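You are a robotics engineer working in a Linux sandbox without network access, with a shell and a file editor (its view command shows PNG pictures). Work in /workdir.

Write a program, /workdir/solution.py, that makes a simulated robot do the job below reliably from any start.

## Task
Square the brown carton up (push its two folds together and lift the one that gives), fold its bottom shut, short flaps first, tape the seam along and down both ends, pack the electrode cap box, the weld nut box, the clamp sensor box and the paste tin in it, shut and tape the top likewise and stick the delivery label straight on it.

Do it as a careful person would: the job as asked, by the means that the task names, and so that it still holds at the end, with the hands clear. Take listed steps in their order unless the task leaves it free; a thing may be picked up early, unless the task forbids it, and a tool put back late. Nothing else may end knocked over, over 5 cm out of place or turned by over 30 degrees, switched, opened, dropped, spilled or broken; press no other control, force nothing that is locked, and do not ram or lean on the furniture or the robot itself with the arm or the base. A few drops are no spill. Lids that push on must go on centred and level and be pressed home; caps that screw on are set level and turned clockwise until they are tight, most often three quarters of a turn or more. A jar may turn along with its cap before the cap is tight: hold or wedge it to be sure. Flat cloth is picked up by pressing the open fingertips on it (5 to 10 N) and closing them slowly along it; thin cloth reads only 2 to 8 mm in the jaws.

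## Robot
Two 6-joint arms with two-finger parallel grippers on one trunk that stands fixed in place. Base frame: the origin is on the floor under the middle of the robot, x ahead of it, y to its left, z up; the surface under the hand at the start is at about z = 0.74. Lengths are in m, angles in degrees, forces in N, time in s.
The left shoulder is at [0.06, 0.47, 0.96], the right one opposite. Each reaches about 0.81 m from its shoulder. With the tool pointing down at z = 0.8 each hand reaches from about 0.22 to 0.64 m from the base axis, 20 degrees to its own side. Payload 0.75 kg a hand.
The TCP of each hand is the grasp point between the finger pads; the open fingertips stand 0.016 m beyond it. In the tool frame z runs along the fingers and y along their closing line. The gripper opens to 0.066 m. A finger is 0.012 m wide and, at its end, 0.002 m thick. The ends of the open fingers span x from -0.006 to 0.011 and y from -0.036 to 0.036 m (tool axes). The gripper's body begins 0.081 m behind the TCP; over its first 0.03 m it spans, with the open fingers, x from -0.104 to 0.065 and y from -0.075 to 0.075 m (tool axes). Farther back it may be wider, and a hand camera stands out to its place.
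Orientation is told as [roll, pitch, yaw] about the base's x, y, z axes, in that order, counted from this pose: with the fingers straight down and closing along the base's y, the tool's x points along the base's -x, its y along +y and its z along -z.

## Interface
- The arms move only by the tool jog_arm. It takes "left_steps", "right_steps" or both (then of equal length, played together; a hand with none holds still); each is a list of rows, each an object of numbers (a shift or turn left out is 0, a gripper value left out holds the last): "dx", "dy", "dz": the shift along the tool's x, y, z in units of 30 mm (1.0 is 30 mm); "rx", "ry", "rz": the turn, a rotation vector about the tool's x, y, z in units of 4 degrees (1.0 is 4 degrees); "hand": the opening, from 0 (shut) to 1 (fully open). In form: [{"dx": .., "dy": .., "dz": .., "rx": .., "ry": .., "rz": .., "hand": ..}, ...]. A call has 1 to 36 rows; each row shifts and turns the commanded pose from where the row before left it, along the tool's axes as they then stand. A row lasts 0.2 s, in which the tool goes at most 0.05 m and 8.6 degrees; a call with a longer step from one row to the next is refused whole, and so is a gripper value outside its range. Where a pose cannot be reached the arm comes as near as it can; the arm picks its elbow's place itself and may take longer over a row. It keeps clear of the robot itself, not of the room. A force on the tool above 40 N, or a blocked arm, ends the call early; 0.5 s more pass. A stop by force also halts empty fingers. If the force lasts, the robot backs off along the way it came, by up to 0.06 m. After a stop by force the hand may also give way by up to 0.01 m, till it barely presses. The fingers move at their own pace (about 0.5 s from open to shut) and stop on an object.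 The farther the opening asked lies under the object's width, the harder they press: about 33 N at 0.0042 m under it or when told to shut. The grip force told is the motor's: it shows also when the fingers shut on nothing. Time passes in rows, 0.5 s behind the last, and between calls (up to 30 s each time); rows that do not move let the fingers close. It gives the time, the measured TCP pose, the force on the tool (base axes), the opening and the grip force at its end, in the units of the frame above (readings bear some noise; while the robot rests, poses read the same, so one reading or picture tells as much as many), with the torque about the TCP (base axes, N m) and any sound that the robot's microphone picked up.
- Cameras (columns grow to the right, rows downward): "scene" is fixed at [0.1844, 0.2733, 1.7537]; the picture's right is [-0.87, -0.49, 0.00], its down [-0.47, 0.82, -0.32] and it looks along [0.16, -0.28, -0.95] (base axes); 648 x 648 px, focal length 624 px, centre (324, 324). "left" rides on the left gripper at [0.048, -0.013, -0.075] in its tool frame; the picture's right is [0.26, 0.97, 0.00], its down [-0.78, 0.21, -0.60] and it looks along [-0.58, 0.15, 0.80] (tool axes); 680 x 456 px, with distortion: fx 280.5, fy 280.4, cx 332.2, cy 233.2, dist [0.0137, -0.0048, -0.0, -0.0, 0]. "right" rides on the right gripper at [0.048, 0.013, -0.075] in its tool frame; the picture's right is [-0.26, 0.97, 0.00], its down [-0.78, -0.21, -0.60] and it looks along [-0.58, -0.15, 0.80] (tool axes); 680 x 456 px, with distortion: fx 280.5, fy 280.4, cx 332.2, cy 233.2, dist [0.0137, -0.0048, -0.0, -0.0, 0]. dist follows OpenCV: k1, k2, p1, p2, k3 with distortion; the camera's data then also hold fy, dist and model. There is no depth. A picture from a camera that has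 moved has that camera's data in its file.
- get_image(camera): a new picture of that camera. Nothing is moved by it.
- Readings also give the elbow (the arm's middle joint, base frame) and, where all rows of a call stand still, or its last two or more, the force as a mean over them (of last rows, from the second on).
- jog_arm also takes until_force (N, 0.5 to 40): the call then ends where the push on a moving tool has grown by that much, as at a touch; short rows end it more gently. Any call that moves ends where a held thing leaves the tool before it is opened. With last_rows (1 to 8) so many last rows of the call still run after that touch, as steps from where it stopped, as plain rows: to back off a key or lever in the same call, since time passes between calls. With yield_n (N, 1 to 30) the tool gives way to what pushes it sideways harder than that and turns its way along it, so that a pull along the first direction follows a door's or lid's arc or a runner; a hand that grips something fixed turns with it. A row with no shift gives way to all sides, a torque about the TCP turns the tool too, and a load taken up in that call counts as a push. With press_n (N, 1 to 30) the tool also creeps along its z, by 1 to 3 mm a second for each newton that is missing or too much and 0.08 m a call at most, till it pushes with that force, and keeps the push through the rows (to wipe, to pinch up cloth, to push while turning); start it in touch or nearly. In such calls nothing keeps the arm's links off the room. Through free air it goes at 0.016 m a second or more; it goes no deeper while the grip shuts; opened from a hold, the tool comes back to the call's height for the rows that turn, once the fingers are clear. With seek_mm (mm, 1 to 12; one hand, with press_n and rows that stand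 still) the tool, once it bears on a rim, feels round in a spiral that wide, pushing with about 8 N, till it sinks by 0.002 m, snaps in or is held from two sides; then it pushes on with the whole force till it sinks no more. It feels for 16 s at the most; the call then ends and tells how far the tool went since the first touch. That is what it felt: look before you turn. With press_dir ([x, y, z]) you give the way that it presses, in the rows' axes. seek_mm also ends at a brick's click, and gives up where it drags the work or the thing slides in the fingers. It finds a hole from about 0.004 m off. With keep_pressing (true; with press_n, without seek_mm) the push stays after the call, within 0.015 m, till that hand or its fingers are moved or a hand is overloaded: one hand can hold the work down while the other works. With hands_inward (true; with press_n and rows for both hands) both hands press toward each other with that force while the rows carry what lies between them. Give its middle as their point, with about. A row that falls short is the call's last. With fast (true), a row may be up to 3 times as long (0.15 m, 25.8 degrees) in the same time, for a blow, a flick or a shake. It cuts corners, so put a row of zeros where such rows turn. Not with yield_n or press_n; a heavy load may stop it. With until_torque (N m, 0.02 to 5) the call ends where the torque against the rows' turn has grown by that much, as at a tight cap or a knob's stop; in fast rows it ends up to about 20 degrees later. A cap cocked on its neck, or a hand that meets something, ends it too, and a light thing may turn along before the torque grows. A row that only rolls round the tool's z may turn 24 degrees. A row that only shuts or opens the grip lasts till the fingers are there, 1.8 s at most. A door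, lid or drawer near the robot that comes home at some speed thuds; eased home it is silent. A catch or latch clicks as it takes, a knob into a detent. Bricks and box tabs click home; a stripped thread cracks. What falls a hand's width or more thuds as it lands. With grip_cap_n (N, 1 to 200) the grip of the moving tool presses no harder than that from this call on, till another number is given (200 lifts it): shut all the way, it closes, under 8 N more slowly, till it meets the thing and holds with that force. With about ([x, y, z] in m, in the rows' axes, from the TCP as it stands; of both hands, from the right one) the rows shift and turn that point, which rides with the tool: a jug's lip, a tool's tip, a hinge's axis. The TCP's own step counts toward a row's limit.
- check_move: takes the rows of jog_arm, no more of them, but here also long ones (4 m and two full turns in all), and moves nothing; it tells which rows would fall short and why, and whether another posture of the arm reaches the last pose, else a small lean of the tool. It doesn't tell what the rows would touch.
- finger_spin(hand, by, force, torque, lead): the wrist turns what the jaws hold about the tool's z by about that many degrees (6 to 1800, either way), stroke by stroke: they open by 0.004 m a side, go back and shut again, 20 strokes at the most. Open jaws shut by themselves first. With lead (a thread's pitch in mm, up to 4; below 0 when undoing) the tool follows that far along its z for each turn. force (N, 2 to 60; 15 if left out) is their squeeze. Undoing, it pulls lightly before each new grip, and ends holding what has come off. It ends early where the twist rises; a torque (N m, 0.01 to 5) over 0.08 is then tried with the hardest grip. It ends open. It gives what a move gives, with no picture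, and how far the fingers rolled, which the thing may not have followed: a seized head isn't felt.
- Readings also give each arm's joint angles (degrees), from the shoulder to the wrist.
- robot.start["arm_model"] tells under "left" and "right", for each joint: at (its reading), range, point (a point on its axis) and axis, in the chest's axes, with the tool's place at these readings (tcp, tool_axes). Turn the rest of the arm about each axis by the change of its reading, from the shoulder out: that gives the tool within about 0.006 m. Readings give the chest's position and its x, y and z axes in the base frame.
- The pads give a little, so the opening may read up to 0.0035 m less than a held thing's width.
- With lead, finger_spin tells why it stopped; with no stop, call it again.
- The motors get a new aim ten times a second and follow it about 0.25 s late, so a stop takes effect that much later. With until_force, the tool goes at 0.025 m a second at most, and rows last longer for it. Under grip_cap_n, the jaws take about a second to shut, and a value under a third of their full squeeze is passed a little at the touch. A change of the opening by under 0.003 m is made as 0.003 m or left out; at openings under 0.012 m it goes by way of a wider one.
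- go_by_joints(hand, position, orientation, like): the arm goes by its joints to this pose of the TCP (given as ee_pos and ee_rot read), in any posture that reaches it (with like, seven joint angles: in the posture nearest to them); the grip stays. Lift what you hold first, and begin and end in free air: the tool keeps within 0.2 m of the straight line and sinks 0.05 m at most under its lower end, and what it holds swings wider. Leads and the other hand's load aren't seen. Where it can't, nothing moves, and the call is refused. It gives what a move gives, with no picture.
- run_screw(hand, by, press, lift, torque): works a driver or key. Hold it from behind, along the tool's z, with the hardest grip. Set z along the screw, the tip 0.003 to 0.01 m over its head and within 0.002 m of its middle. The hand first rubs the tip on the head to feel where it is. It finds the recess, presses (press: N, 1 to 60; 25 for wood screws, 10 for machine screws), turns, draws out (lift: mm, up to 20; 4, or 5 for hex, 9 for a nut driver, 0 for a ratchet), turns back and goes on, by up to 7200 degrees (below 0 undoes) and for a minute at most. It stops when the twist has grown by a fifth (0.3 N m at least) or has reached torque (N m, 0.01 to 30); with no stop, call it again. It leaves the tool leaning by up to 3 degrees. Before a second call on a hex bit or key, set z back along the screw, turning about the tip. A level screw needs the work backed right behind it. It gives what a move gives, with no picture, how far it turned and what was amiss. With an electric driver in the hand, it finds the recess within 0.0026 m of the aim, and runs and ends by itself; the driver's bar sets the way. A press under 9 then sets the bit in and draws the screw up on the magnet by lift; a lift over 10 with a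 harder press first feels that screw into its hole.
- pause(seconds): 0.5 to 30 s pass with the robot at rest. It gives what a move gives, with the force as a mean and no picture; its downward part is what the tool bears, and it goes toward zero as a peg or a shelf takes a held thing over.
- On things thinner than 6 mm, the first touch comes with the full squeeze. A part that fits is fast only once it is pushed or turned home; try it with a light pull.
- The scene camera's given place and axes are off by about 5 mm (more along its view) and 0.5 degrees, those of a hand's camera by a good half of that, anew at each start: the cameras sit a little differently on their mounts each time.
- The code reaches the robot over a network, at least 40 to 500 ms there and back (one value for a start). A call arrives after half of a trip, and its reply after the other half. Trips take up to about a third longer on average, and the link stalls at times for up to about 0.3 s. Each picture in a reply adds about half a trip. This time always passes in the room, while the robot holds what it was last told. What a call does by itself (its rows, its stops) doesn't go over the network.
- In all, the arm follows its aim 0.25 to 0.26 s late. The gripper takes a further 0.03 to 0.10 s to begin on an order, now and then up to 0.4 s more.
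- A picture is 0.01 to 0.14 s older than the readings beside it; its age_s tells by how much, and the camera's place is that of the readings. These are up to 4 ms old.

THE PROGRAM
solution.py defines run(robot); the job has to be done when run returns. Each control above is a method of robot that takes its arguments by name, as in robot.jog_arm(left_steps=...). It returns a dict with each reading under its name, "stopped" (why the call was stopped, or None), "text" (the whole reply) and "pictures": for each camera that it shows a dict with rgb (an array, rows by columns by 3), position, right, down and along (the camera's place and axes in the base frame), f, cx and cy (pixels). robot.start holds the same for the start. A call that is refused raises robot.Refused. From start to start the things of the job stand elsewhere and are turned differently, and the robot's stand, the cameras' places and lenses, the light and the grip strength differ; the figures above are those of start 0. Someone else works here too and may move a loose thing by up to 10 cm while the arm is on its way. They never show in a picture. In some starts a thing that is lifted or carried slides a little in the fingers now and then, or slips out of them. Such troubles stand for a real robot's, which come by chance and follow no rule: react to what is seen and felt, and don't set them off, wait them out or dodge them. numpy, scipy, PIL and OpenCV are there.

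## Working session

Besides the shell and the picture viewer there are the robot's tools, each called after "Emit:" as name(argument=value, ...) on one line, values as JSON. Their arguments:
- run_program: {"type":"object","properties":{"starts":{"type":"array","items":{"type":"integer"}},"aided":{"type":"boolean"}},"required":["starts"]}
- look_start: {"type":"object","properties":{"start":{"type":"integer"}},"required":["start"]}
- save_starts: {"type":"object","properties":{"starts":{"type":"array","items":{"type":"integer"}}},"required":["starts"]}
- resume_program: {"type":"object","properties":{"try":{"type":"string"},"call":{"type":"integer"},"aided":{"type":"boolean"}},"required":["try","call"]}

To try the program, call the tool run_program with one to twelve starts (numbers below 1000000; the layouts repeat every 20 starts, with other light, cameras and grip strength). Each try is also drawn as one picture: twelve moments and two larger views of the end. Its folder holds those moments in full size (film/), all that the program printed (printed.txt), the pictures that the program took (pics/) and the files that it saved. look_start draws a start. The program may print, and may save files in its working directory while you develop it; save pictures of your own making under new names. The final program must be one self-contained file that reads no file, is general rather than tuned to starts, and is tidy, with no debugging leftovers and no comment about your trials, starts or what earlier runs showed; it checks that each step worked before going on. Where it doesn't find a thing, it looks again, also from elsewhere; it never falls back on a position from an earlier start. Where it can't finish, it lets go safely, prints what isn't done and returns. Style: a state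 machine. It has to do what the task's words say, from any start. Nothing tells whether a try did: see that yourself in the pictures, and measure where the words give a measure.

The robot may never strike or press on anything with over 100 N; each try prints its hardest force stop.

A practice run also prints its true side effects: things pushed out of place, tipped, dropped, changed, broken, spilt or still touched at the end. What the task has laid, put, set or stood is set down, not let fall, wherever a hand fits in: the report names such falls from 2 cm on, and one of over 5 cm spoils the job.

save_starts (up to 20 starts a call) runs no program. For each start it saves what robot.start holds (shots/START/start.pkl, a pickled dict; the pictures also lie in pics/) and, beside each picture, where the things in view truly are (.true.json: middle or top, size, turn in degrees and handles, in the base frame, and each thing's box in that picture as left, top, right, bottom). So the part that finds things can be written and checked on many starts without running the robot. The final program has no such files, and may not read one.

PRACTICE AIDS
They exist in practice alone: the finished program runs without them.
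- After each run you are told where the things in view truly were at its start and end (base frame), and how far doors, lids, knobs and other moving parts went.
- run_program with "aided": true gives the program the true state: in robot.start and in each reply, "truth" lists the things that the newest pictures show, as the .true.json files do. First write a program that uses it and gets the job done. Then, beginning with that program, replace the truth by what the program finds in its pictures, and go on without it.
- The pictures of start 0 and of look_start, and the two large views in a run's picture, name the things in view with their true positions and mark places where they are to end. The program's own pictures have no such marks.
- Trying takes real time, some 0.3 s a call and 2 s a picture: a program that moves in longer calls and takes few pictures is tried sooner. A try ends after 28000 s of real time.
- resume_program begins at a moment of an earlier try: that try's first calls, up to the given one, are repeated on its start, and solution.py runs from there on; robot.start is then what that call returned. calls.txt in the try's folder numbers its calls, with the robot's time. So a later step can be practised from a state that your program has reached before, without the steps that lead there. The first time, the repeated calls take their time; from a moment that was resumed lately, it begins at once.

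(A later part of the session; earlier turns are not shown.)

Emit:
run_program(starts=[0,1,2,3,4,5], aided=true)

```text
start 0: the program ran to its end; ended at 715 s after 301 calls; force stops 1, the hardest at 40 N; side effects: none; picture: runs/095_start0/film.png
truly, at the start (base frame, m): brown carton middle [0.385, -0.082, 0.742], turned -104.0 degrees; electrode cap box middle [0.302, 0.171, 0.754], turned 52.0 degrees; brown carton inside top [0.342, -0.071, 0.828], turned -104.0 degrees; weld nut box middle [0.308, 0.353, 0.759], turned 37.0 degrees; clamp sensor box middle [0.39, 0.128, 0.757], turned 82.0 degrees; paste tin middle [0.551, 0.081, 0.758], turned -179.0 degrees; delivery label middle [0.517, 0.269, 0.815], turned -55.0 degrees; label feeder middle [0.538, 0.284, 0.777], turned -55.0 degrees; brown carton left bottom flap middle [0.307, -0.025, 0.749], turned to 0.0 degrees (shut 90.0, open 0.0); brown carton front bottom flap middle [0.294, -0.058, 0.742], turned to 0.0 degrees (shut 90.0, open 0.0); brown carton left wall middle [0.394, -0.048, 0.749], turned to 2.0 degrees (shut 90.0, open 0.0); brown carton back bottom flap middle [0.252, -0.223, 0.752], turned to 0.0 degrees (shut 90.0, open 0.0); brown carton back wall middle [0.343, -0.246, 0.752], turned to 178.0 degrees (shut 90.0, open 0.0); brown carton left top flap middle [0.481, -0.07, 0.749], turned to 0.0 degrees (shut 90.0, open 0.0); brown carton front top flap middle [0.476, -0.105, 0.742], turned to 0.0 degrees (shut 90.0, open 0.0); brown carton back top flap middle [0.434, -0.27, 0.752], turned to 0.0 degrees (shut 90.0, open 0.0)
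truly, at the end (base frame, m): brown carton middle [0.435, -0.156, 0.792], turned -80.0 degrees; electrode cap box middle [0.4, -0.22, 0.761], turned 99.0 degrees; brown carton inside top [0.349, -0.171, 0.748], turned -80.0 degrees; weld nut box middle [0.308, 0.353, 0.759], turned 37.0 degrees; clamp sensor box middle [0.393, 0.32, 0.757], turned 30.0 degrees; paste tin middle [0.235, 0.242, 0.758], turned 61.0 degrees; delivery label middle [0.517, 0.269, 0.815], turned -55.0 degrees; brown carton right top flap middle [0.373, -0.294, 0.883], turned to 0.6 degrees (shut 90.0, open 0.0); brown carton back top flap middle [0.267, -0.193, 0.887], turned to 1.1 degrees (shut 90.0, open 0.0); brown carton right wall middle [0.372, -0.294, 0.793], turned to 87.8 degrees (shut 90.0, open 0.0); brown carton back wall middle [0.265, -0.193, 0.793], turned to 92.2 degrees (shut 90.0, open 0.0); brown carton right bottom flap middle [0.363, -0.252, 0.746], turned to 89.7 degrees (shut 90.0, open 0.0); brown carton front top flap middle [0.435, -0.156, 0.886], turned to 0.4 degrees (shut 90.0, open 0.0); brown carton back bottom flap middle [0.308, -0.185, 0.742], turned to 89.6 degrees (shut 90.0, open 0.0); brown carton left top flap middle [0.329, -0.054, 0.883], turned to 0.0 degrees (shut 90.0, open 0.0); brown carton left wall middle [0.328, -0.054, 0.793], turned to 87.8 degrees (shut 90.0, open 0.0)
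truly, parts that move: brown carton left bottom flap turns from 90 (shut) to 0 (open) degrees: 0 at the start, -0.2 to 95.3 on the way, 89.7 at the end; brown carton front bottom flap turns from 90 (shut) to 0 (open) degrees: 0 at the start, 0 to 90.3 on the way, 89.9 at the end; brown carton left wall turns from 90 (shut) to 0 (open) degrees: 2 at the start, 2 to 134.1 on the way, 87.8 at the end; brown carton back bottom flap turns from 90 (shut) to 0 (open) degrees: 0 at the start, 0 to 90.3 on the way, 89.6 at the end; brown carton back wall turns from 90 (shut) to 0 (open) degrees: 178 at the start, 45.9 to 178 on the way, 92.2 at the end; brown carton left top flap turns from 90 (shut) to 0 (open) degrees: 0 at the start, 0 to 0 on the way, 0 at the end; brown carton front top flap turns from 90 (shut) to 0 (open) degrees: 0 at the start, -2.1 to 1.1 on the way, 0.4 at the end; brown carton back top flap turns from 90 (shut) to 0 (open) degrees: 0 at the start, -1.2 to 2 on the way, 1.1 at the end

start 1: the program ran to its end; ended at 1073 s after 458 calls; force stops 1, the hardest at 40 N; side effects: none; picture: runs/095_start1/film.png
truly, at the start (base frame, m): brown carton middle [0.394, -0.162, 0.742], turned -103.0 degrees; electrode cap box middle [0.349, 0.219, 0.754], turned 108.0 degrees; brown carton inside top [0.351, -0.151, 0.828], turned -103.0 degrees; weld nut box middle [0.273, 0.075, 0.759], turned -127.0 degrees; clamp sensor box middle [0.444, 0.103, 0.757], turned 52.0 degrees; paste tin middle [0.52, 0.202, 0.758], turned 0.0 degrees; delivery label middle [0.577, 0.028, 0.815], turned -56.0 degrees; brown carton left bottom flap middle [0.315, -0.107, 0.749], turned to 0.0 degrees (shut 90.0, open 0.0); brown carton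 front bottom flap middle [0.303, -0.14, 0.742], turned to 0.0 degrees (shut 90.0, open 0.0); brown carton left wall middle [0.402, -0.127, 0.749], turned to 2.0 degrees (shut 90.0, open 0.0); brown carton left top flap middle [0.49, -0.148, 0.749], turned to 0.0 degrees (shut 90.0, open 0.0); brown carton front top flap middle [0.485, -0.183, 0.742], turned to 0.0 degrees (shut 90.0, open 0.0); brown carton back bottom flap middle [0.263, -0.305, 0.752], turned to 0.0 degrees (shut 90.0, open 0.0); brown carton back wall middle [0.354, -0.327, 0.752], turned to 178.0 degrees (shut 90.0, open 0.0); label feeder middle [0.599, 0.043, 0.777], turned -56.0 degrees; brown carton back top flap middle [0.446, -0.349, 0.752], turned to 0.0 degrees (shut 90.0, open 0.0)
truly, at the end (base frame, m): brown carton middle [0.485, -0.348, 0.792], turned -115.0 degrees; clamp sensor box middle [0.426, -0.251, 0.764], turned -143.0 degrees; delivery label middle [0.577, 0.028, 0.815], turned -56.0 degrees; brown carton right top flap middle [0.372, -0.385, 0.839], turned to 89.8 degrees (shut 90.0, open 0.0); brown carton right wall middle [0.355, -0.424, 0.792], turned to 88.8 degrees (shut 90.0, open 0.0); brown carton left top flap middle [0.439, -0.242, 0.839], turned to 89.8 degrees (shut 90.0, open 0.0); brown carton left wall middle [0.456, -0.203, 0.792], turned to 88.8 degrees (shut 90.0, open 0.0); red tape gun middle [0.432, -0.646, 0.769], turned 0.0 degrees; brown carton back top flap middle [0.364, -0.297, 0.852], turned to 77.8 degrees (shut 90.0, open 0.0); brown carton back wall middle [0.325, -0.279, 0.793], turned to 91.2 degrees (shut 90.0, open 0.0); brown carton front top flap middle [0.446, -0.33, 0.843], turned to 90.1 degrees (shut 90.0, open 0.0); label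 feeder middle [0.599, 0.043, 0.777], turned -56.0 degrees; leaflet middle [0.653, -0.287, 0.873], turned -100.0 degrees
truly, parts that move: brown carton left bottom flap turns from 90 (shut) to 0 (open) degrees: 0 at the start, 0 to 102.7 on the way, 89.7 at the end; brown carton front bottom flap turns from 90 (shut) to 0 (open) degrees: 0 at the start, 0 to 90.3 on the way, 90 at the end; brown carton left wall turns from 90 (shut) to 0 (open) degrees: 2 at the start, 2 to 135 on the way, 88.8 at the end; brown carton left top flap turns from 90 (shut) to 0 (open) degrees: 0 at the start, 0 to 95.2 on the way, 89.8 at the end; brown carton front top flap turns from 90 (shut) to 0 (open) degrees: 0 at the start, -1.7 to 90.3 on the way, 90.1 at the end; brown carton back bottom flap turns from 90 (shut) to 0 (open) degrees: 0 at the start, -3.8 to 90.3 on the way, 90 at the end; brown carton back wall turns from 90 (shut) to 0 (open) degrees: 178 at the start, 45 to 178 on the way, 91.2 at the end; brown carton back top flap turns from 90 (shut) to 0 (open) degrees: 0 at the start, -1.5 to 90.3 on the way, 77.8 at the end

start 2: the program ran to its end; ended at 207 s after 96 calls; force stops 4, the hardest at 47 N; side effects: none; picture: runs/095_start2/film.png
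truly, at the start (base frame, m): brown carton middle [0.331, -0.177, 0.742], turned -93.0 degrees; electrode cap box middle [0.298, 0.134, 0.754], turned -10.0 degrees; brown carton inside top [0.287, -0.175, 0.828], turned -93.0 degrees; weld nut box middle [0.321, -0.009, 0.759], turned 0.0 degrees; clamp sensor box middle [0.426, 0.026, 0.757], turned -85.0 degrees; paste tin middle [0.398, 0.235, 0.758], turned -150.0 degrees; delivery label middle [0.599, 0.028, 0.815], turned -77.0 degrees; brown carton left wall middle [0.333, -0.142, 0.749], turned to 2.0 degrees (shut 90.0, open 0.0); brown carton left top flap middle [0.423, -0.147, 0.749], turned to 0.0 degrees (shut 90.0, open 0.0); brown carton front top flap middle [0.425, -0.183, 0.742], turned to 0.0 degrees (shut 90.0, open 0.0); brown carton left bottom flap middle [0.244, -0.137, 0.749], turned to 0.0 degrees (shut 90.0, open 0.0); brown carton front bottom flap middle [0.238, -0.172, 0.742], turned to 0.0 degrees (shut 90.0, open 0.0); brown carton back wall middle [0.322, -0.347, 0.752], turned to 178.0 degrees (shut 90.0, open 0.0); brown carton back top flap middle [0.416, -0.352, 0.752], turned to 0.0 degrees (shut 90.0, open 0.0); brown carton back bottom flap middle [0.228, -0.342, 0.752], turned to 0.0 degrees (shut 90.0, open 0.0); label feeder middle [0.624, 0.034, 0.777], turned -77.0 degrees
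truly, at the end (base frame, m): brown carton middle [0.331, -0.177, 0.742], turned -93.0 degrees; electrode cap box middle [0.298, 0.134, 0.754], turned -10.0 degrees; brown carton inside top [0.287, -0.175, 0.828], turned -93.0 degrees; weld nut box middle [0.439, 0.121, 0.759], turned 0.0 degrees; clamp sensor box middle [0.276, 0.241, 0.757], turned -180.0 degrees; paste tin middle [0.398, 0.235, 0.758], turned -150.0 degrees; delivery label middle [0.599, 0.028, 0.815], turned -77.0 degrees; brown carton right wall middle [0.32, -0.382, 0.745], turned to 2.0 degrees (shut 90.0, open 0.0); brown carton left wall middle [0.333, -0.142, 0.749], turned to 2.0 degrees (shut 90.0, open 0.0); brown carton right bottom flap middle [0.23, -0.377, 0.745], turned to -0.0 degrees (shut 90.0, open 0.0); brown carton left bottom flap middle [0.244, -0.137, 0.749], turned to 0.0 degrees (shut 90.0, open 0.0); brown carton back wall middle [0.322, -0.347, 0.752], turned to 178.0 degrees (shut 90.0, open 0.0); brown carton left top flap middle [0.423, -0.147, 0.749], turned to 0.0 degrees (shut 90.0, open 0.0); brown carton back bottom flap middle [0.228, -0.342, 0.752], turned to 0.0 degrees (shut 90.0, open 0.0); brown carton back top flap middle [0.416, -0.352, 0.752], turned to 0.0 degrees (shut 90.0, open 0.0); brown carton front bottom flap middle [0.238, -0.172, 0.742], turned to 0.0 degrees (shut 90.0, open 0.0)
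truly, parts that move: brown carton left wall turns from 90 (shut) to 0 (open) degrees: 2 at the start, 2 to 2 on the way, 2 at the end; brown carton left top flap turns from 90 (shut) to 0 (open) degrees: 0 at the start, 0 to 0 on the way, 0 at the end; brown carton front top flap turns from 90 (shut) to 0 (open) degrees: 0 at the start, 0 to 0 on the way, 0 at the end; brown carton left bottom flap turns from 90 (shut) to 0 (open) degrees: 0 at the start, 0 to 0 on the way, 0 at the end; brown carton front bottom flap turns from 90 (shut) to 0 (open) degrees: 0 at the start, 0 to 0 on the way, 0 at the end; brown carton back wall turns from 90 (shut) to 0 (open) degrees: 178 at the start, 178 to 178 on the way, 178 at the end; brown carton back top flap turns from 90 (shut) to 0 (open) degrees: 0 at the start, 0 to 0 on the way, 0 at the end; brown carton back bottom flap turns from 90 (shut) to 0 (open) degrees: 0 at the start, 0 to 0 on the way, 0 at the end

start 3: the program ran to its end; ended at 330 s after 139 calls; force stops 0; side effects: none; picture: runs/095_start3/film.png
truly, at the start (base frame, m): brown carton middle [0.498, -0.149, 0.742], turned -102.0 degrees; electrode cap box middle [0.34, 0.07, 0.754], turned -29.0 degrees; brown carton inside top [0.455, -0.139, 0.828], turned -102.0 degrees; weld nut box middle [0.461, 0.052, 0.759], turned 93.0 degrees; clamp sensor box middle [0.491, 0.183, 0.757], turned -98.0 degrees; paste tin middle [0.407, 0.206, 0.758], turned 131.0 degrees; delivery label middle [0.65, 0.08, 0.815], turned -78.0 degrees; brown carton left bottom flap middle [0.418, -0.095, 0.749], turned to 0.0 degrees (shut 90.0, open 0.0); brown carton front bottom flap middle [0.406, -0.129, 0.742], turned to 0.0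 degrees (shut 90.0, open 0.0); brown carton back bottom flap middle [0.37, -0.295, 0.752], turned to 0.0 degrees (shut 90.0, open 0.0); brown carton left wall middle [0.506, -0.114, 0.749], turned to 2.0 degrees (shut 90.0, open 0.0); brown carton back wall middle [0.462, -0.315, 0.752], turned to 178.0 degrees (shut 90.0, open 0.0); brown carton left top flap middle [0.593, -0.133, 0.749], turned to 0.0 degrees (shut 90.0, open 0.0); brown carton front top flap middle [0.59, -0.169, 0.742], turned to 0.0 degrees (shut 90.0, open 0.0); brown carton back top flap middle [0.554, -0.335, 0.752], turned to 0.0 degrees (shut 90.0, open 0.0); label feeder middle [0.676, 0.085, 0.777], turned -78.0 degrees
truly, at the end (base frame, m): brown carton middle [0.505, -0.115, 0.742], turned -104.0 degrees; electrode cap box middle [0.274, 0.12, 0.754], turned -180.0 degrees; brown carton inside top [0.462, -0.104, 0.828], turned -104.0 degrees; weld nut box middle [0.271, 0.2, 0.759], turned 0.0 degrees; clamp sensor box middle [0.491, 0.183, 0.757], turned -98.0 degrees; paste tin middle [0.407, 0.206, 0.758], turned 131.0 degrees; delivery label middle [0.65, 0.08, 0.815], turned -78.0 degrees; brown carton left wall middle [0.514, -0.081, 0.749], turned to 2.0 degrees (shut 90.0, open 0.0); brown carton right wall middle [0.455, -0.314, 0.745], turned to 2.0 degrees (shut 90.0, open 0.0); brown carton left bottom flap middle [0.426, -0.059, 0.748], turned to 0.2 degrees (shut 90.0, open 0.0); red tape gun middle [0.453, -0.571, 0.769], turned 5.0 degrees; brown carton back wall middle [0.464, -0.28, 0.752], turned to 178.0 degrees (shut 90.0, open 0.0); brown carton front bottom flap middle [0.414, -0.092, 0.742], turned to 0.1 degrees (shut 90.0, open 0.0); brown carton left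 top flap middle [0.601, -0.103, 0.749], turned to 0.0 degrees (shut 90.0, open 0.0); label feeder middle [0.676, 0.085, 0.777], turned -78.0 degrees; brown carton back top flap middle [0.555, -0.303, 0.751], turned to 0.3 degrees (shut 90.0, open 0.0)
truly, parts that move: brown carton left bottom flap turns from 90 (shut) to 0 (open) degrees: 0 at the start, 0 to 0.2 on the way, 0.2 at the end; brown carton front bottom flap turns from 90 (shut) to 0 (open) degrees: 0 at the start, 0 to 0.2 on the way, 0.1 at the end; brown carton back bottom flap turns from 90 (shut) to 0 (open) degrees: 0 at the start, 0 to 0.3 on the way, 0.3 at the end; brown carton left wall turns from 90 (shut) to 0 (open) degrees: 2 at the start, 2 to 6.2 on the way, 2 at the end; brown carton back wall turns from 90 (shut) to 0 (open) degrees: 178 at the start, 173.8 to 178 on the way, 178 at the end; brown carton left top flap turns from 90 (shut) to 0 (open) degrees: 0 at the start, 0 to 0.1 on the way, 0 at the end; brown carton front top flap turns from 90 (shut) to 0 (open) degrees: 0 at the start, 0 to 0.2 on the way, 0.2 at the end; brown carton back top flap turns from 90 (shut) to 0 (open) degrees: 0 at the start, 0 to 0.3 on the way, 0.3 at the end

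start 4: the program ran to its end; ended at 309 s after 153 calls; force stops 0; side effects: none; picture: runs/095_start4/film.png
truly, at the start (base frame, m): brown carton middle [0.385, -0.115, 0.742], turned -90.0 degrees; electrode cap box middle [0.474, 0.271, 0.754], turned -18.0 degrees; brown carton inside top [0.34, -0.115, 0.828], turned -90.0 degrees; weld nut box middle [0.335, 0.27, 0.759], turned -117.0 degrees; clamp sensor box middle [0.438, 0.105, 0.757], turned -178.0 degrees; paste tin middle [0.569, -0.02, 0.758], turned -154.0 degrees; delivery label middle [0.55, 0.125, 0.815], turned -90.0 degrees; label feeder middle [0.576, 0.125, 0.777], turned -90.0 degrees; brown carton left bottom flap middle [0.295, -0.08, 0.749], turned to 0.0 degrees (shut 90.0, open 0.0); brown carton left wall middle [0.385, -0.08, 0.749], turned to 2.0 degrees (shut 90.0, open 0.0); brown carton front bottom flap middle [0.291, -0.115, 0.742], turned to 0.0 degrees (shut 90.0, open 0.0); brown carton left top flap middle [0.475, -0.08, 0.749], turned to 0.0 degrees (shut 90.0, open 0.0); brown carton front top flap middle [0.479, -0.115, 0.742], turned to 0.0 degrees (shut 90.0, open 0.0); brown carton back bottom flap middle [0.291, -0.285, 0.752], turned to 0.0 degrees (shut 90.0, open 0.0); brown carton back wall middle [0.385, -0.285, 0.752], turned to 178.0 degrees (shut 90.0, open 0.0); brown carton back top flap middle [0.479, -0.285, 0.752], turned to 0.0 degrees (shut 90.0, open 0.0)
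truly, at the end (base frame, m): brown carton middle [0.371, -0.125, 0.742], turned -80.0 degrees; electrode cap box middle [0.474, 0.271, 0.754], turned -18.0 degrees; brown carton inside top [0.327, -0.133, 0.828], turned -80.0 degrees; weld nut box middle [0.335, 0.27, 0.759], turned -117.0 degrees; clamp sensor box middle [0.271, 0.202, 0.757], turned 120.0 degrees; paste tin middle [0.235, 0.058, 0.758], turned -64.0 degrees; delivery label middle [0.55, 0.125, 0.815], turned -90.0 degrees; brown carton left wall middle [0.365, -0.091, 0.749], turned to 2.0 degrees (shut 90.0, open 0.0); brown carton right bottom flap middle [0.317, -0.343, 0.745], turned to 0.0 degrees (shut 90.0, open 0.0); brown carton back wall middle [0.4, -0.293, 0.752], turned to 178.0 degrees (shut 90.0, open 0.0); brown carton back bottom flap middle [0.307, -0.309, 0.751], turned to 0.3 degrees (shut 90.0, open 0.0); brown carton left top flap middle [0.454, -0.075, 0.748], turned to 0.2 degrees (shut 90.0, open 0.0); brown carton left bottom flap middle [0.276, -0.106, 0.749], turned to -0.0 degrees (shut 90.0, open 0.0); brown carton back top flap middle [0.492, -0.277, 0.751], turned to 0.4 degrees (shut 90.0, open 0.0); brown carton front top flap middle [0.463, -0.109, 0.742], turned to 0.1 degrees (shut 90.0, open 0.0); brown carton front bottom flap middle [0.278, -0.141, 0.742], turned to 0.3 degrees (shut 90.0, open 0.0)
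truly, parts that move: brown carton left bottom flap turns from 90 (shut) to 0 (open) degrees: 0 at the start, -0.2 to 0 on the way, -0 at the end; brown carton left wall turns from 90 (shut) to 0 (open) degrees: 2 at the start, 2 to 5.7 on the way, 2 at the end; brown carton front bottom flap turns from 90 (shut) to 0 (open) degrees: 0 at the start, 0 to 0.6 on the way, 0.3 at the end; brown carton left top flap turns from 90 (shut) to 0 (open) degrees: 0 at the start, -0.3 to 0.2 on the way, 0.2 at the end; brown carton front top flap turns from 90 (shut) to 0 (open) degrees: 0 at the start, 0 to 0.5 on the way, 0.1 at the end; brown carton back bottom flap turns from 90 (shut) to 0 (open) degrees: 0 at the start, 0 to 0.3 on the way, 0.3 at the end; brown carton back wall turns from 90 (shut) to 0 (open) degrees: 178 at the start, 174.3 to 178 on the way, 178 at the end; brown carton back top flap turns from 90 (shut) to 0 (open) degrees: 0 at the start, 0 to 0.4 on the way, 0.4 at the end

start 5: the program ran to its end; ended at 292 s after 122 calls; force stops 0; side effects: none; picture: runs/095_start5/film.png
truly, at the start (base frame, m): brown carton middle [0.385, -0.215, 0.742], turned -90.0 degrees; electrode cap box middle [0.3, -0.025, 0.754], turned -2.0 degrees; brown carton inside top [0.34, -0.215, 0.828], turned -90.0 degrees; weld nut box middle [0.356, 0.17, 0.759], turned 100.0 degrees; clamp sensor box middle [0.428, 0.061, 0.757], turned -50.0 degrees; paste tin middle [0.451, 0.16, 0.758], turned 171.0 degrees; delivery label middle [0.55, 0.025, 0.815], turned -90.0 degrees; brown carton left wall middle [0.385, -0.18, 0.749], turned to 2.0 degrees (shut 90.0, open 0.0); brown carton front bottom flap middle [0.291, -0.215, 0.742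], turned to 0.0 degrees (shut 90.0, open 0.0); brown carton left bottom flap middle [0.295, -0.18, 0.749], turned to 0.0 degrees (shut 90.0, open 0.0); brown carton back wall middle [0.385, -0.385, 0.752], turned to 178.0 degrees (shut 90.0, open 0.0); brown carton back bottom flap middle [0.291, -0.385, 0.752], turned to 0.0 degrees (shut 90.0, open 0.0); brown carton front top flap middle [0.479, -0.215, 0.742], turned to 0.0 degrees (shut 90.0, open 0.0); brown carton left top flap middle [0.475, -0.18, 0.749], turned to 0.0 degrees (shut 90.0, open 0.0); brown carton back top flap middle [0.479, -0.385, 0.752], turned to 0.0 degrees (shut 90.0, open 0.0); leaflet middle [0.719, -0.32, 0.873], turned -90.0 degrees
truly, at the end (base frame, m): brown carton middle [0.387, -0.2, 0.742], turned -92.0 degrees; electrode cap box middle [0.279, 0.244, 0.754], turned 30.0 degrees; brown carton inside top [0.343, -0.199, 0.828], turned -92.0 degrees; weld nut box middle [0.356, 0.17, 0.759], turned 100.0 degrees; clamp sensor box middle [0.279, 0.123, 0.757], turned -90.0 degrees; paste tin middle [0.451, 0.16, 0.758], turned 171.0 degrees; delivery label middle [0.55, 0.025, 0.815], turned -90.0 degrees; red tape gun middle [0.424, -0.616, 0.769], turned 10.0 degrees; brown carton left wall middle [0.388, -0.165, 0.749], turned to 2.0 degrees (shut 90.0, open 0.0); brown carton left bottom flap middle [0.298, -0.162, 0.749], turned to 0.0 degrees (shut 90.0, open 0.0); brown carton right wall middle [0.38, -0.405, 0.745], turned to 2.0 degrees (shut 90.0, open 0.0); brown carton left top flap middle [0.478, -0.168, 0.749], turned to 0.0 degrees (shut 90.0, open 0.0); label feeder middle [0.576, 0.025, 0.777], turned -90.0 degrees; brown carton right top flap middle [0.47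, -0.408, 0.745], turned to 0.2 degrees (shut 90.0, open 0.0); brown carton back wall middle [0.382, -0.37, 0.752], turned to 178.0 degrees (shut 90.0, open 0.0); brown carton front bottom flap middle [0.293, -0.197, 0.742], turned to 0.0 degrees (shut 90.0, open 0.0)
truly, parts that move: brown carton left wall turns from 90 (shut) to 0 (open) degrees: 2 at the start, 2 to 6.2 on the way, 2 at the end; brown carton front bottom flap turns from 90 (shut) to 0 (open) degrees: 0 at the start, 0 to 0 on the way, 0 at the end; brown carton left bottom flap turns from 90 (shut) to 0 (open) degrees: 0 at the start, 0 to 0 on the way, 0 at the end; brown carton back wall turns from 90 (shut) to 0 (open) degrees: 178 at the start, 173.8 to 178 on the way, 178 at the end; brown carton back bottom flap turns from 90 (shut) to 0 (open) degrees: 0 at the start, 0 to 0.1 on the way, 0.1 at the end; brown carton front top flap turns from 90 (shut) to 0 (open) degrees: 0 at the start, 0 to 0.4 on the way, 0.4 at the end; brown carton left top flap turns from 90 (shut) to 0 (open) degrees: 0 at the start, 0 to 0 on the way, 0 at the end; brown carton back top flap turns from 90 (shut) to 0 (open) degrees: 0 at the start, 0 to 0 on the way, 0 at the end
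```

```bash
cd /workdir; for s in 2 3 4 5; do echo "=== $s"; grep -v "item ok" runs/095_start$s/log.txt | cut -c1-200 | sed -n '/== square/,$p' | head -24; done
```

```text
=== 2
#54 t151 cpu18 pic19 == square
   #54 enter l 1.0 (P[340,-204,740][180,0,177],0,-0.01,40) r 1.0 (P[340,-204,740][180,0,177],0,-0.01)
   #59 t158 flat_carton ok (330,-261,-3.4) sp2 [0,0,0,0] | (326,-262,-3.1) z747 sp2.0
   STOP #60 t162 stopped in row 13 (right hand): the force on the tool passed its limit at 47 N (the readings are from after the stop); the commanded pose is now the measured one F [-1,1,0] [-2,1,3]
   FAILED #60 stopped in row 13 (right hand): the force on the tool passed its limit at 47 N (the readings are from after the stop); the commanded pose is now the measured one ['square', 'follow', 'fo
square: stopped in row 13 (right hand): the force on the tool passed its limit at 47 N (the readings are from after the stop); the commanded pose is now the measured one
#60 t162 cpu19 pic22 == recover
#63 t167 cpu19 pic22 == clear
#63 t167 cpu19 pic22 == square
   #63 enter l 1.0 (P[340,-206,740][180,0,177],0,-0.01,40) r 1.0 (P[340,-206,740][180,0,177],0,-0.01)
   #70 t171 flat_carton ok (330,-261,-3.4) sp2 [0,0,0,0] | (326,-262,-3.1) z747 sp2.0
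   STOP #71 t176 stopped in row 13 (right hand): the force on the tool passed its limit at 45 N (the readings are from after the stop); the commanded pose is now the measured one F [-1,1,0] [-2,0,8]
   FAILED #71 stopped in row 13 (right hand): the force on the tool passed its limit at 45 N (the readings are from after the stop); the commanded pose is now the measured one ['square', 'follow', 'fo
square: stopped in row 13 (right hand): the force on the tool passed its limit at 45 N (the readings are from after the stop); the commanded pose is now the measured one
#71 t176 cpu19 pic25 == recover
#74 t181 cpu19 pic25 == clear
#74 t181 cpu19 pic25 == square
   #74 enter l 1.0 (P[340,-206,740][180,0,177],0,-0.01,40) r 1.0 (P[340,-206,740][180,0,177],0,-0.01)
   #81 t185 flat_carton ok (330,-261,-3.4) sp2 [0,0,0,0] | (326,-262,-3.1) z747 sp2.0
   STOP #82 t189 stopped in row 13 (right hand): the force on the tool passed its limit at 45 N (the readings are from after the stop); the commanded pose is now the measured one F [0,2,0] [-2,0,7]
   FAILED #82 stopped in row 13 (right hand): the force on the tool passed its limit at 45 N (the readings are from after the stop); the commanded pose is now the measured one ['square', 'follow', 'fo
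square: stopped in row 13 (right hand): the force on the tool passed its limit at 45 N (the readings are from after the stop); the commanded pose is now the measured one
#82 t189 cpu19 pic28 == recover
#85 t194 cpu19 pic28 == clear
=== 3
#55 t182 cpu21 pic19 == square
   #55 enter l 0.2 (P[380,-190,740][180,0,175],30,-0.03,33) r 1.0 (P[380,-190,740][180,0,175],0,-0.01)
   #60 t192 flat_carton ok (489,-229,-12.2) sp2 [0,0,0,0] | (480,-232,-12.4) z747 sp2.0
   STOP #66 t207 stopped in row 1 (right hand): the arm was blocked; the commanded pose is now the measured one F [4,-2,0] [2,-1,2]
   FAILED #67 stopped in row 1 (right hand): the arm was blocked; the commanded pose is now the measured one ['square', 'follow', 'play', 'move']
square: stopped in row 1 (right hand): the arm was blocked; the commanded pose is now the measured one
#67 t208 cpu22 pic22 == recover
#70 t215 cpu22 pic22 == clear
#70 t215 cpu22 pic22 == square
   #70 enter l 1.0 (P[380,-220,740][180,0,175],0,-0.01,40) r 1.0 (P[380,-220,740][180,0,175],0,-0.01)
   #77 t221 carton ok (492,-219,-12.6) sp3 [0,0,0,0] | (483,-223,-12.8) z747 sp2.0
   #77 enter l 0.1 (P[380,-190,740][180,0,175],30,-0.03,33) r 1.0 (P[380,-190,740][180,0,175],0,-0.01)
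   #82 t229 carton ok (492,-220,-12.7) sp2 [0,0,0,0] | (483,-223,-12.8) z747 sp2.0
   STOP #89 t244 stopped in row 1 (right hand): the arm was blocked; the commanded pose is now the measured one F [3,-2,0] [2,0,2]
   FAILED #90 stopped in row 1 (right hand): the arm was blocked; the commanded pose is now the measured one ['square', 'follow', 'play', 'move']
square: stopped in row 1 (right hand): the arm was blocked; the commanded pose is now the measured one
#90 t246 cpu24 pic28 == recover
#93 t252 cpu24 pic28 == clear
#93 t252 cpu24 pic28 == square
   #93 enter l 1.0 (P[380,-220,740][180,0,175],0,-0.01,40) r 1.0 (P[380,-220,740][180,0,175],0,-0.01)
   #100 t259 carton ok (494,-208,-12.0) sp3 [0,0,0,0] | (485,-212,-12.1) z747 sp2.0
   #100 enter l 0.2 (P[380,-190,740][180,0,175],30,-0.03,33) r 1.0 (P[380,-190,740][180,0,175],0,-0.01)
   #105 t267 carton ok (495,-209,-12.0) sp2 [0,0,0,0] | (485,-212,-12.1) z747 sp2.0
   STOP #112 t282 stopped in row 1 (right hand): the arm was blocked; the commanded pose is now the measured one F [5,-1,0] [2,-1,0]
=== 4
#54 t155 cpu21 pic19 == square
   #54 enter l 1.0 (P[380,-190,740][180,0,180],0,-0.03,40) r 1.0 (P[380,-190,740][180,0,180],0,-0.01)
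   #61 t177 flat_carton ok (395,-202,-0.3) sp2 [0,0,0,0] | (385,-200,0.0) z747 sp2.0
   STOP #68 t188 stopped in row 1 (right hand): the arm was blocked; the commanded pose is now the measured one F [1,-1,0] [2,-1,0]
   FAILED #69 stopped in row 1 (right hand): the arm was blocked; the commanded pose is now the measured one ['square', 'follow', 'play', 'move']
square: stopped in row 1 (right hand): the arm was blocked; the commanded pose is now the measured one
#69 t189 cpu21 pic22 == recover
#72 t195 cpu21 pic22 == clear
#72 t195 cpu22 pic22 == square
   #72 enter l 1.0 (P[380,-220,740][180,0,180],0,-0.01,40) r 1.0 (P[380,-220,740][180,0,180],0,-0.01)
   #79 t200 carton ok (396,-211,6.9) sp4 [0,0,0,0] | (387,-211,7.2) z747 sp2.0
   #79 enter l 1.0 (P[380,-190,740][180,0,-173],0,-0.01,40) r 1.0 (P[380,-190,740][180,0,-173],15,-0.03)
   #84 t204 carton ok (396,-212,6.9) sp3 [0,0,0,0] | (387,-211,7.2) z747 sp2.0
   STOP #91 t215 stopped in row 1 (right hand): the arm was blocked; the commanded pose is now the measured one F [3,-2,0] [3,0,0]
   FAILED #92 stopped in row 1 (right hand): the arm was blocked; the commanded pose is now the measured one ['square', 'follow', 'play', 'move']
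square: stopped in row 1 (right hand): the arm was blocked; the commanded pose is now the measured one
#92 t216 cpu23 pic28 == recover
#95 t221 cpu23 pic28 == clear
   #99 t227 gun ok (346,-547,8.4) [[0.335, -0.549, 0.769]]
   #99 enter r 0.7 (P[50,0,5][0,0,180],0)
   #103 t237 gun ok (347,-550,9.9) [[0.335, -0.549, 0.769]]
   #106 enter r 1.0 (P[50,0,5][0,0,180],0)
#110 t254 cpu23 pic32 == square
   #110 enter l 1.0 (P[380,-220,740][180,0,-173],0,-0.01,40) r 1.0 (P[380,-220,740][180,0,-173],0,-0.01)
=== 5
#54 t161 cpu14 pic19 == square
   #54 enter l 0.8 (P[380,-240,740][180,0,180],0,-0.03,40) r 1.0 (P[380,-240,740][180,0,180],0,-0.01)
   #59 t169 flat_carton ok (382,-303,-0.1) sp2 [0,0,0,0] | (385,-300,0.0) z747 sp2.0
   slack 42.0
   FAILED #68 the fold does not give ['square']
square: the fold does not give
#68 t192 cpu15 pic22 == recover
#71 t198 cpu15 pic22 == clear
#71 t198 cpu15 pic22 == square
   #71 enter l 0.8 (P[380,-240,740][180,0,180],0,-0.03,40) r 1.0 (P[380,-240,740][180,0,180],0,-0.01)
   #76 t201 flat_carton ok (381,-297,-1.5) sp2 [0,0,0,0] | (384,-294,-0.5) z747 sp2.0
   slack 7.7
   FAILED #85 the fold does not give ['square']
square: the fold does not give
#85 t224 cpu15 pic25 == recover
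#88 t229 cpu15 pic25 == clear
#88 t229 cpu16 pic25 == square
   #88 enter l 0.8 (P[380,-240,740][180,0,178],0,-0.03,40) r 1.0 (P[380,-240,740][180,0,178],0,-0.01)
   #93 t232 flat_carton ok (381,-294,-2.0) sp2 [0,0,0,0] | (384,-292,-1.4) z747 sp2.0
   slack 8.9
   FAILED #102 the fold does not give ['square']
square: the fold does not give
#102 t255 cpu16 pic28 == recover
#105 t261 cpu16 pic28 == clear
```

```bash
cd /workdir; for s in 0 1; do echo "=== $s"; grep -v "item ok\|rip\| enter " runs/095_start$s/log.txt | cut -c1-230 | sed -n '/== square/,$p' | sed 's/the commanded pose is now the measured one//; s/(the readings are from after the stop)//' | head -90; done
```

```text
=== 0
#54 t155 cpu20 pic19 == square
   #59 t165 flat_carton ok (368,-164,-14.9) sp2 [0,0,0,0] | (364,-164,-14.5) z747 sp2.0
   slack 2.8
   STOP #68 t185 stopped in row 19 (left hand): the force on the tool passed its limit at 40 N ;  F [4,-4,0] [6,1,4]
   FAILED #68 stopped in row 19 (left hand): the force on the tool passed its limit at 40 N ;  ['square', 'follow', 'follow', 'play', 'move']
square: stopped in row 19 (left hand): the force on the tool passed its limit at 40 N ; 
#68 t185 cpu20 pic22 == recover
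#70 t188 cpu20 pic22 == clear
   #74 t197 gun ok (380,-493,1.0) [[0.372, -0.493, 0.769]]
   #77 t200 gun ok (379,-492,0.5) [[0.372, -0.493, 0.769]]
#84 t218 cpu21 pic26 == square
   #90 t226 carton ok (346,-212,-9.1) sp21 [0,0,0,0] | (341,-212,-9.1) z773 sp20.6
   #95 t231 carton ok (346,-213,-9.2) sp21 [0,0,0,0] | (341,-212,-9.1) z772 sp19.8
   slack 1.2
#105 t282 cpu23 pic32 == stand
   #110 t289 carton ok (368,-178,-6.7) sp92 [0,0,0,0] | (363,-177,-6.6) z828 sp91.7
   #117 t301 carton ok (367,-177,-6.2) sp92 [0,0,0,0] | (363,-177,-6.6) z828 sp91.7
#119 t316 cpu24 pic38 == fold_short
   #126 t326 carton ok (351,-175,12.2) sp91 [1,1,1,0] | (347,-172,12.8) z876 sp89.5
   #131 t335 carton ok (351,-174,12.4) sp90 [2,1,2,0] | (347,-172,12.8) z876 sp89.5
   #137 t352 carton ok (331,-174,13.8) sp89 [81,88,3,89] | (326,-174,13.8) z876 sp88.1 b[78,89,0,94]
#137 t352 cpu25 pic46 == fold_long
   #140 t357 carton ok (329,-174,14.1) sp88 [80,87,2,88] | (326,-174,13.8) z876 sp88.1 b[78,89,0,94]
   #147 t373 carton ok (331,-174,14.0) sp87 [45,89,75,81] | (327,-173,13.8) z876 sp87.8 b[45,89,76,89]
   #153 t382 carton ok (335,-176,12.7) sp87 [96,89,93,90] | (331,-177,12.8) z876 sp87.7 b[90,90,90,90]
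#153 t382 cpu26 pic52 == fetch_gun
   #156 t389 gun ok (342,-660,0.4) [[0.334, -0.662, 0.769]]
   #159 t392 gun ok (341,-661,0.5) [[0.334, -0.662, 0.769]]
#162 t400 cpu26 pic56 == tape
   NOTE #177 t454 heard: snap
#178 t457 cpu27 pic59 == return_gun
#186 t488 cpu27 pic59 == check_tape
   #191 t496 carton NO (335,-176,12.7) sp87 [96,89,93,90] | (303,-50,9.1) z919 sp87.8 b[90,90,90,90]
   #196 t503 carton NO (335,-176,12.7) sp87 [96,89,93,90] | (324,-120,41.9) z995 sp87.8 b[90,90,90,90]
   #201 t513 carton ok (363,-64,9.0) sp87 [93,86,94,90] | (357,-63,9.0) z876 sp87.8 b[90,90,90,90]
{'seam': [[0.52, 0.52, 0.15], [0.48, 0.53, 0.08], [0.47, 0.54, 0.12], [0.46, 0.55, 0], [0.44, 0.54, 0], [0.43, 0.55, 0], [0.39, 0.54, 0], [0.37, 0.55, 0]], 'left end': [[0.16, 0.47, 0], [0.14, 0.47, 0]], 'right end': [[0, 0, 0.35]
#206 t522 cpu29 pic71 == turn_over
   #213 t532 carton ok (361,-64,9.2) sp88 [93,86,88,90] | (357,-63,9.0) z876 sp87.8 b[90,90,90,90]
#216 t554 cpu29 pic74 == pack
   #223 t562 carton ok (356,-176,9.9) sp93 [1,1,1,-3] | (350,-174,10.3) z792 sp87.8 b[90,90,90,90]
#247 t636 cpu30 pic81 == pack
   #254 t648 carton ok (355,-176,10.2) sp92 [0,1,1,-4] | (350,-174,10.3) z792 sp87.8 b[90,90,90,90]
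   NOTE #258 t656 left hand out of reach, approached as far as the arm can: row 5 (row 5: the arm would meet the robot's body; short by 0.004 m and 0.0 degrees)
   FAILED #259 the left hand has missed the paste tin ['pack', 'move_item', 'take']
pack: the left hand has missed the paste tin
#259 t657 cpu31 pic86 == recover
#262 t662 cpu31 pic86 == pack
   #267 t667 carton ok (356,-176,10.1) sp93 [1,2,1,-2] | (350,-174,10.3) z792 sp87.8 b[90,90,90,90]
   FAILED #272 the left hand has missed the paste tin ['pack', 'move_item', 'take']
pack: the left hand has missed the paste tin
#272 t675 cpu31 pic91 == recover
#275 t680 cpu32 pic91 == pack
   #280 t684 carton ok (356,-176,10.1) sp93 [1,2,1,-2] | (350,-174,10.3) z792 sp87.8 b[90,90,90,90]
   FAILED #285 the left hand has missed the paste tin ['pack', 'move_item', 'take']
pack: the left hand has missed the paste tin
#285 t692 cpu32 pic96 == recover
#288 t697 cpu32 pic96 == pack
   #293 t702 carton ok (355,-177,10.2) sp93 [2,2,1,-3] | (350,-174,10.3) z792 sp87.8 b[90,90,90,90]
   FAILED #298 the left hand has missed the paste tin ['pack', 'move_item', 'take']
pack: the left hand has missed the paste tin
#298 t709 cpu33 pic101 == give_up
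not done: pack the weld nut box, pack the clamp sensor box, pack the paste tin, shut and tape the top, stick the label on
end #301 t714 cpu33
=== 1
#44 t128 cpu19 pic17 == square
   #49 t135 flat_carton ok (368,-243,-13.2) sp2 [0,0,0,0] | (374,-244,-13.4) z747 sp2.0
   STOP #50 t139 stopped in row 13 (right hand): the force on the tool passed its limit at 40 N ;  F [-1,2,2] [-2,0,3]
   FAILED #50 stopped in row 13 (right hand): the force on the tool passed its limit at 40 N ;  ['square', 'follow', 'follow', 'play', 'move']
square: stopped in row 13 (right hand): the force on the tool passed its limit at 40 N ; 
#50 t139 cpu20 pic20 == recover
#53 t144 cpu20 pic20 == clear
#53 t144 cpu20 pic20 == square
   #60 t148 flat_carton ok (368,-243,-13.3) sp2 [0,0,0,0] | (374,-244,-13.4) z747 sp2.0
   slack 3.4
#75 t205 cpu21 pic23 == stand
   #80 t212 carton ok (385,-179,-5.9) sp94 [0,0,0,0] | (391,-180,-6.1) z828 sp93.8
   #87 t224 carton ok (387,-179,-5.4) sp95 [0,0,0,0] | (391,-180,-6.1) z828 sp93.8
#89 t239 cpu22 pic29 == fold_short
   #96 t248 carton ok (372,-198,16.5) sp90 [5,2,2,0] | (376,-200,16.1) z876 sp89.9
   #101 t257 carton ok (374,-199,16.6) sp91 [0,3,3,-1] | (376,-200,16.1) z876 sp89.9
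   #107 t273 carton ok (362,-198,18.7) sp86 [67,89,-10,95] | (374,-198,18.4) z884 sp87.7 b[72,88,0,100]
#107 t273 cpu24 pic37 == fold_long
   #110 t278 carton NO (362,-198,18.7) sp86 [67,89,-10,95] | (375,-198,18.7) z884 sp87.7 b[72,88,0,100]
   #113 t281 carton ok (363,-200,18.7) sp89 [76,88,-9,95] | (375,-198,18.7) z884 sp87.7 b[72,88,0,100]
   #116 t285 carton NO (363,-200,18.7) sp89 [76,88,-9,95] | (375,-198,18.7) z884 sp87.7 b[72,88,0,100]
   #123 t300 carton ok (366,-199,17.7) sp88 [44,89,82,89] | (372,-202,16.5) z876 sp88.9 b[42,89,74,89]
   #129 t309 carton ok (367,-201,16.7) sp87 [90,90,94,90] | (374,-203,16.4) z876 sp88.7 b[90,90,90,90]
#129 t309 cpu26 pic47 == fetch_gun
   #132 t316 gun ok (359,-609,-9.8) [[0.357, -0.613, 0.769]]
   #135 t320 gun ok (358,-612,-7.8) [[0.357, -0.613, 0.769]]
#138 t327 cpu27 pic51 == tape
   NOTE #153 t381 heard: snap
#154 t384 cpu28 pic54 == return_gun
#162 t418 cpu29 pic54 == check_tape
   #167 t424 carton ok (367,-203,16.6) sp89 [93,90,89,90] | (374,-203,16.4) z876 sp88.8 b[90,90,90,90]
{'seam': [[0.46, 0.36, 0.09], [0.43, 0.5, 0.08], [0.41, 0.49, 0.14], [0.38, 0.55, 0.24], [0.36, 0.57, 0.34], [0.33, 0.6, 0.37], [0.29, 0.64, 0.42], [0.25, 0.62, 0.45]], 'left end': [[0, 0.48, 0], [0, 0.47, 0]], 'right end': [[0, 0
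#172 t427 cpu30 pic60 == turn_over
   #177 t435 carton ok (369,-205,16.9) sp89 [97,91,87,90] | (374,-203,16.4) z876 sp88.8 b[90,90,90,90]
#180 t455 cpu30 pic63 == pack
   #185 t464 carton ok (377,-198,14.9) sp91 [4,1,1,1] | (380,-200,14.6) z792 sp88.8 b[90,90,90,90]
   STOP #191 t475 stopped in row 8 (left hand): the held thing left the tool;  F [-1,4,0] [0,0,0]
   NOTE #191 t475 stopped in row 8 (left hand): the held thing left the tool; 
   FAILED #191 stopped in row 8 (left hand): the held thing left the tool;  ['pack', 'move_item', 'take', 'shift', 'follow', 'play', 'move']
pack: stopped in row 8 (left hand): the held thing left the tool; 
#191 t475 cpu31 pic68 == recover
#192 t477 cpu31 pic68 == pack
   #199 t484 carton ok (377,-199,14.8) sp91 [5,1,1,1] | (380,-200,14.6) z792 sp88.8 b[90,90,90,90]
#220 t542 cpu32 pic75 == pack
   #225 t553 carton ok (375,-199,15.1) sp91 [5,1,0,2] | (380,-200,14.7) z792 sp88.8 b[90,90,90,90]
#249 t627 cpu33 pic82 == pack
   #256 t640 carton ok (376,-199,15.2) sp91 [5,1,0,2] | (380,-200,15.0) z792 sp88.8 b[90,90,90,90]
   FAILED #273 the right hand cannot get at its work ['pack', 'put', 'enter', 'enter']
pack: the right hand cannot get at its work
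#273 t682 cpu36 pic89 == recover
#278 t691 cpu36 pic89 == pack
   #283 t700 carton ok (376,-199,15.1) sp91 [2,1,1,0] | (380,-200,15.0) z792 sp88.8 b[90,90,90,90]
#294 t738 cpu42 pic94 == pack
   #299 t747 carton ok (376,-199,15.2) sp90 [3,1,1,2] | (380,-200,15.0) z792 sp88.8 b[90,90,90,90]
#320 t804 cpu43 pic101 == pack
#320 t804 cpu43 pic101 == fold_short
   #325 t814 carton ok (376,-199,15.2) sp90 [2,1,1,2] | (380,-200,15.0) z792 sp88.8 b[90,90,90,90]
   #332 t824 carton ok (376,-199,15.1) sp91 [-1,1,1,7] | (380,-200,15.0) z792 sp88.8 b[90,90,90,90]
   STOP #334 t835 stopped in row 7 (left hand): the held thing left the tool;  F [0,4,1] [1,-1,-1]
   NOTE #334 t835 stopped in row 7 (left hand): the held thing left the tool; 
   #340 t842 carton ok (364,-202,15.0) sp91 [77,89,-1,92] | (368,-203,14.9) z793 sp88.8 b[90,90,90,90] t[-1,89,75,94]
#340 t842 cpu45 pic109 == fold_long
   #343 t847 carton ok (363,-201,15.1) sp91 [80,88,-1,92] | (368,-203,14.9) z793 sp88.8 b[90,90,90,90] t[-1,89,75,95]
   #352 t863 carton ok (364,-199,15.6) sp91 [47,89,81,89] | (368,-202,14.4) z792 sp88.8 b[90,90,90,90] t[75,89,44,89]
   #358 t873 carton ok (364,-201,14.8) sp91 [90,90,96,90] | (368,-202,14.4) z792 sp88.8 b[90,90,90,90] t[90,90,90,90]
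#358 t873 cpu46 pic115 == fetch_gun
   #361 t878 gun ok (344,-660,-1.1) [[0.342, -0.664, 0.769]]
   #365 t887 gun ok (344,-662,0.3) [[0.342, -0.664, 0.769]]
#368 t894 cpu46 pic119 == tape
   FAILED #382 the tape gun has caught on the carton ['tape', 'roll']
tape: the tape gun has caught on the carton
#382 t943 cpu47 pic122 == recover
   NOTE #388 t968 heard: snap
#395 t992 cpu50 pic122 == check_tape
   #400 t1000 carton ok (364,-201,15.2) sp91 [97,90,100,90] | (368,-202,14.4) z792 sp88.8 b[90,90,90,90] t[90,90,90,90]
{'seam': [[0.41, 0.45, 0.1], [0.39, 0.51, 0.07], [0.37, 0.49, 0.1], [0.34, 0.42, 0.16], [0.31, 0.54, 0.24], [0.28, 0.57, 0.33], [0.24, 0.6, 0.42], [0.21, 0.62, 0.47]], 'left end': [[0, 0.43, 0], [0, 0.01, 0]], 'right end': [[0, 0,
   FAILED #405 there is no tape on the left end ['check_tape']
check_tape: there is no tape on the left end
#405 t1005 cpu51 pic128 == recover
#406 t1007 cpu51 pic128 == fold_short
   #411 t1011 carton ok (364,-201,15.2) sp91 [103,90,101,91] | (368,-202,14.4) z792 sp88.8 b[90,90,90,90] t[90,90,90,90]
   #416 t1020 carton ok (365,-200,15.0) sp91 [103,90,102,91] | (368,-202,14.4) z792 sp88.8 b[90,90,90,90] t[90,90,90,90]
   #421 t1031 carton NO (365,-200,15.0) sp91 [73,89,101,92] | (366,-353,12.9) z830 sp88.8 b[90,90,90,90] t[90,90,78,90]
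   #424 t1035 carton NO (365,-200,15.0) sp91 [73,89,101,92] | (355,-320,-12.2) z890 sp88.8 b[90,90,90,90] t[90,90,78,90]
   #427 t1039 carton ok (393,-322,-24.3) sp91 [103,88,102,91] | (397,-324,-24.8) z792 sp88.8 b[90,90,90,90] t[90,90,78,90]
#427 t1039 cpu54 pic140 == fold_long
   #430 t1043 carton ok (393,-322,-24.3) sp91 [103,88,102,91] | (397,-324,-24.8) z792 sp88.8 b[90,90,90,90] t[90,90,78,90]
   FAILED #432 the right hand has missed the back flap ['fold_long']
fold_long: the right hand has missed the back flap
#432 t1046 cpu54 pic142 == recover
```

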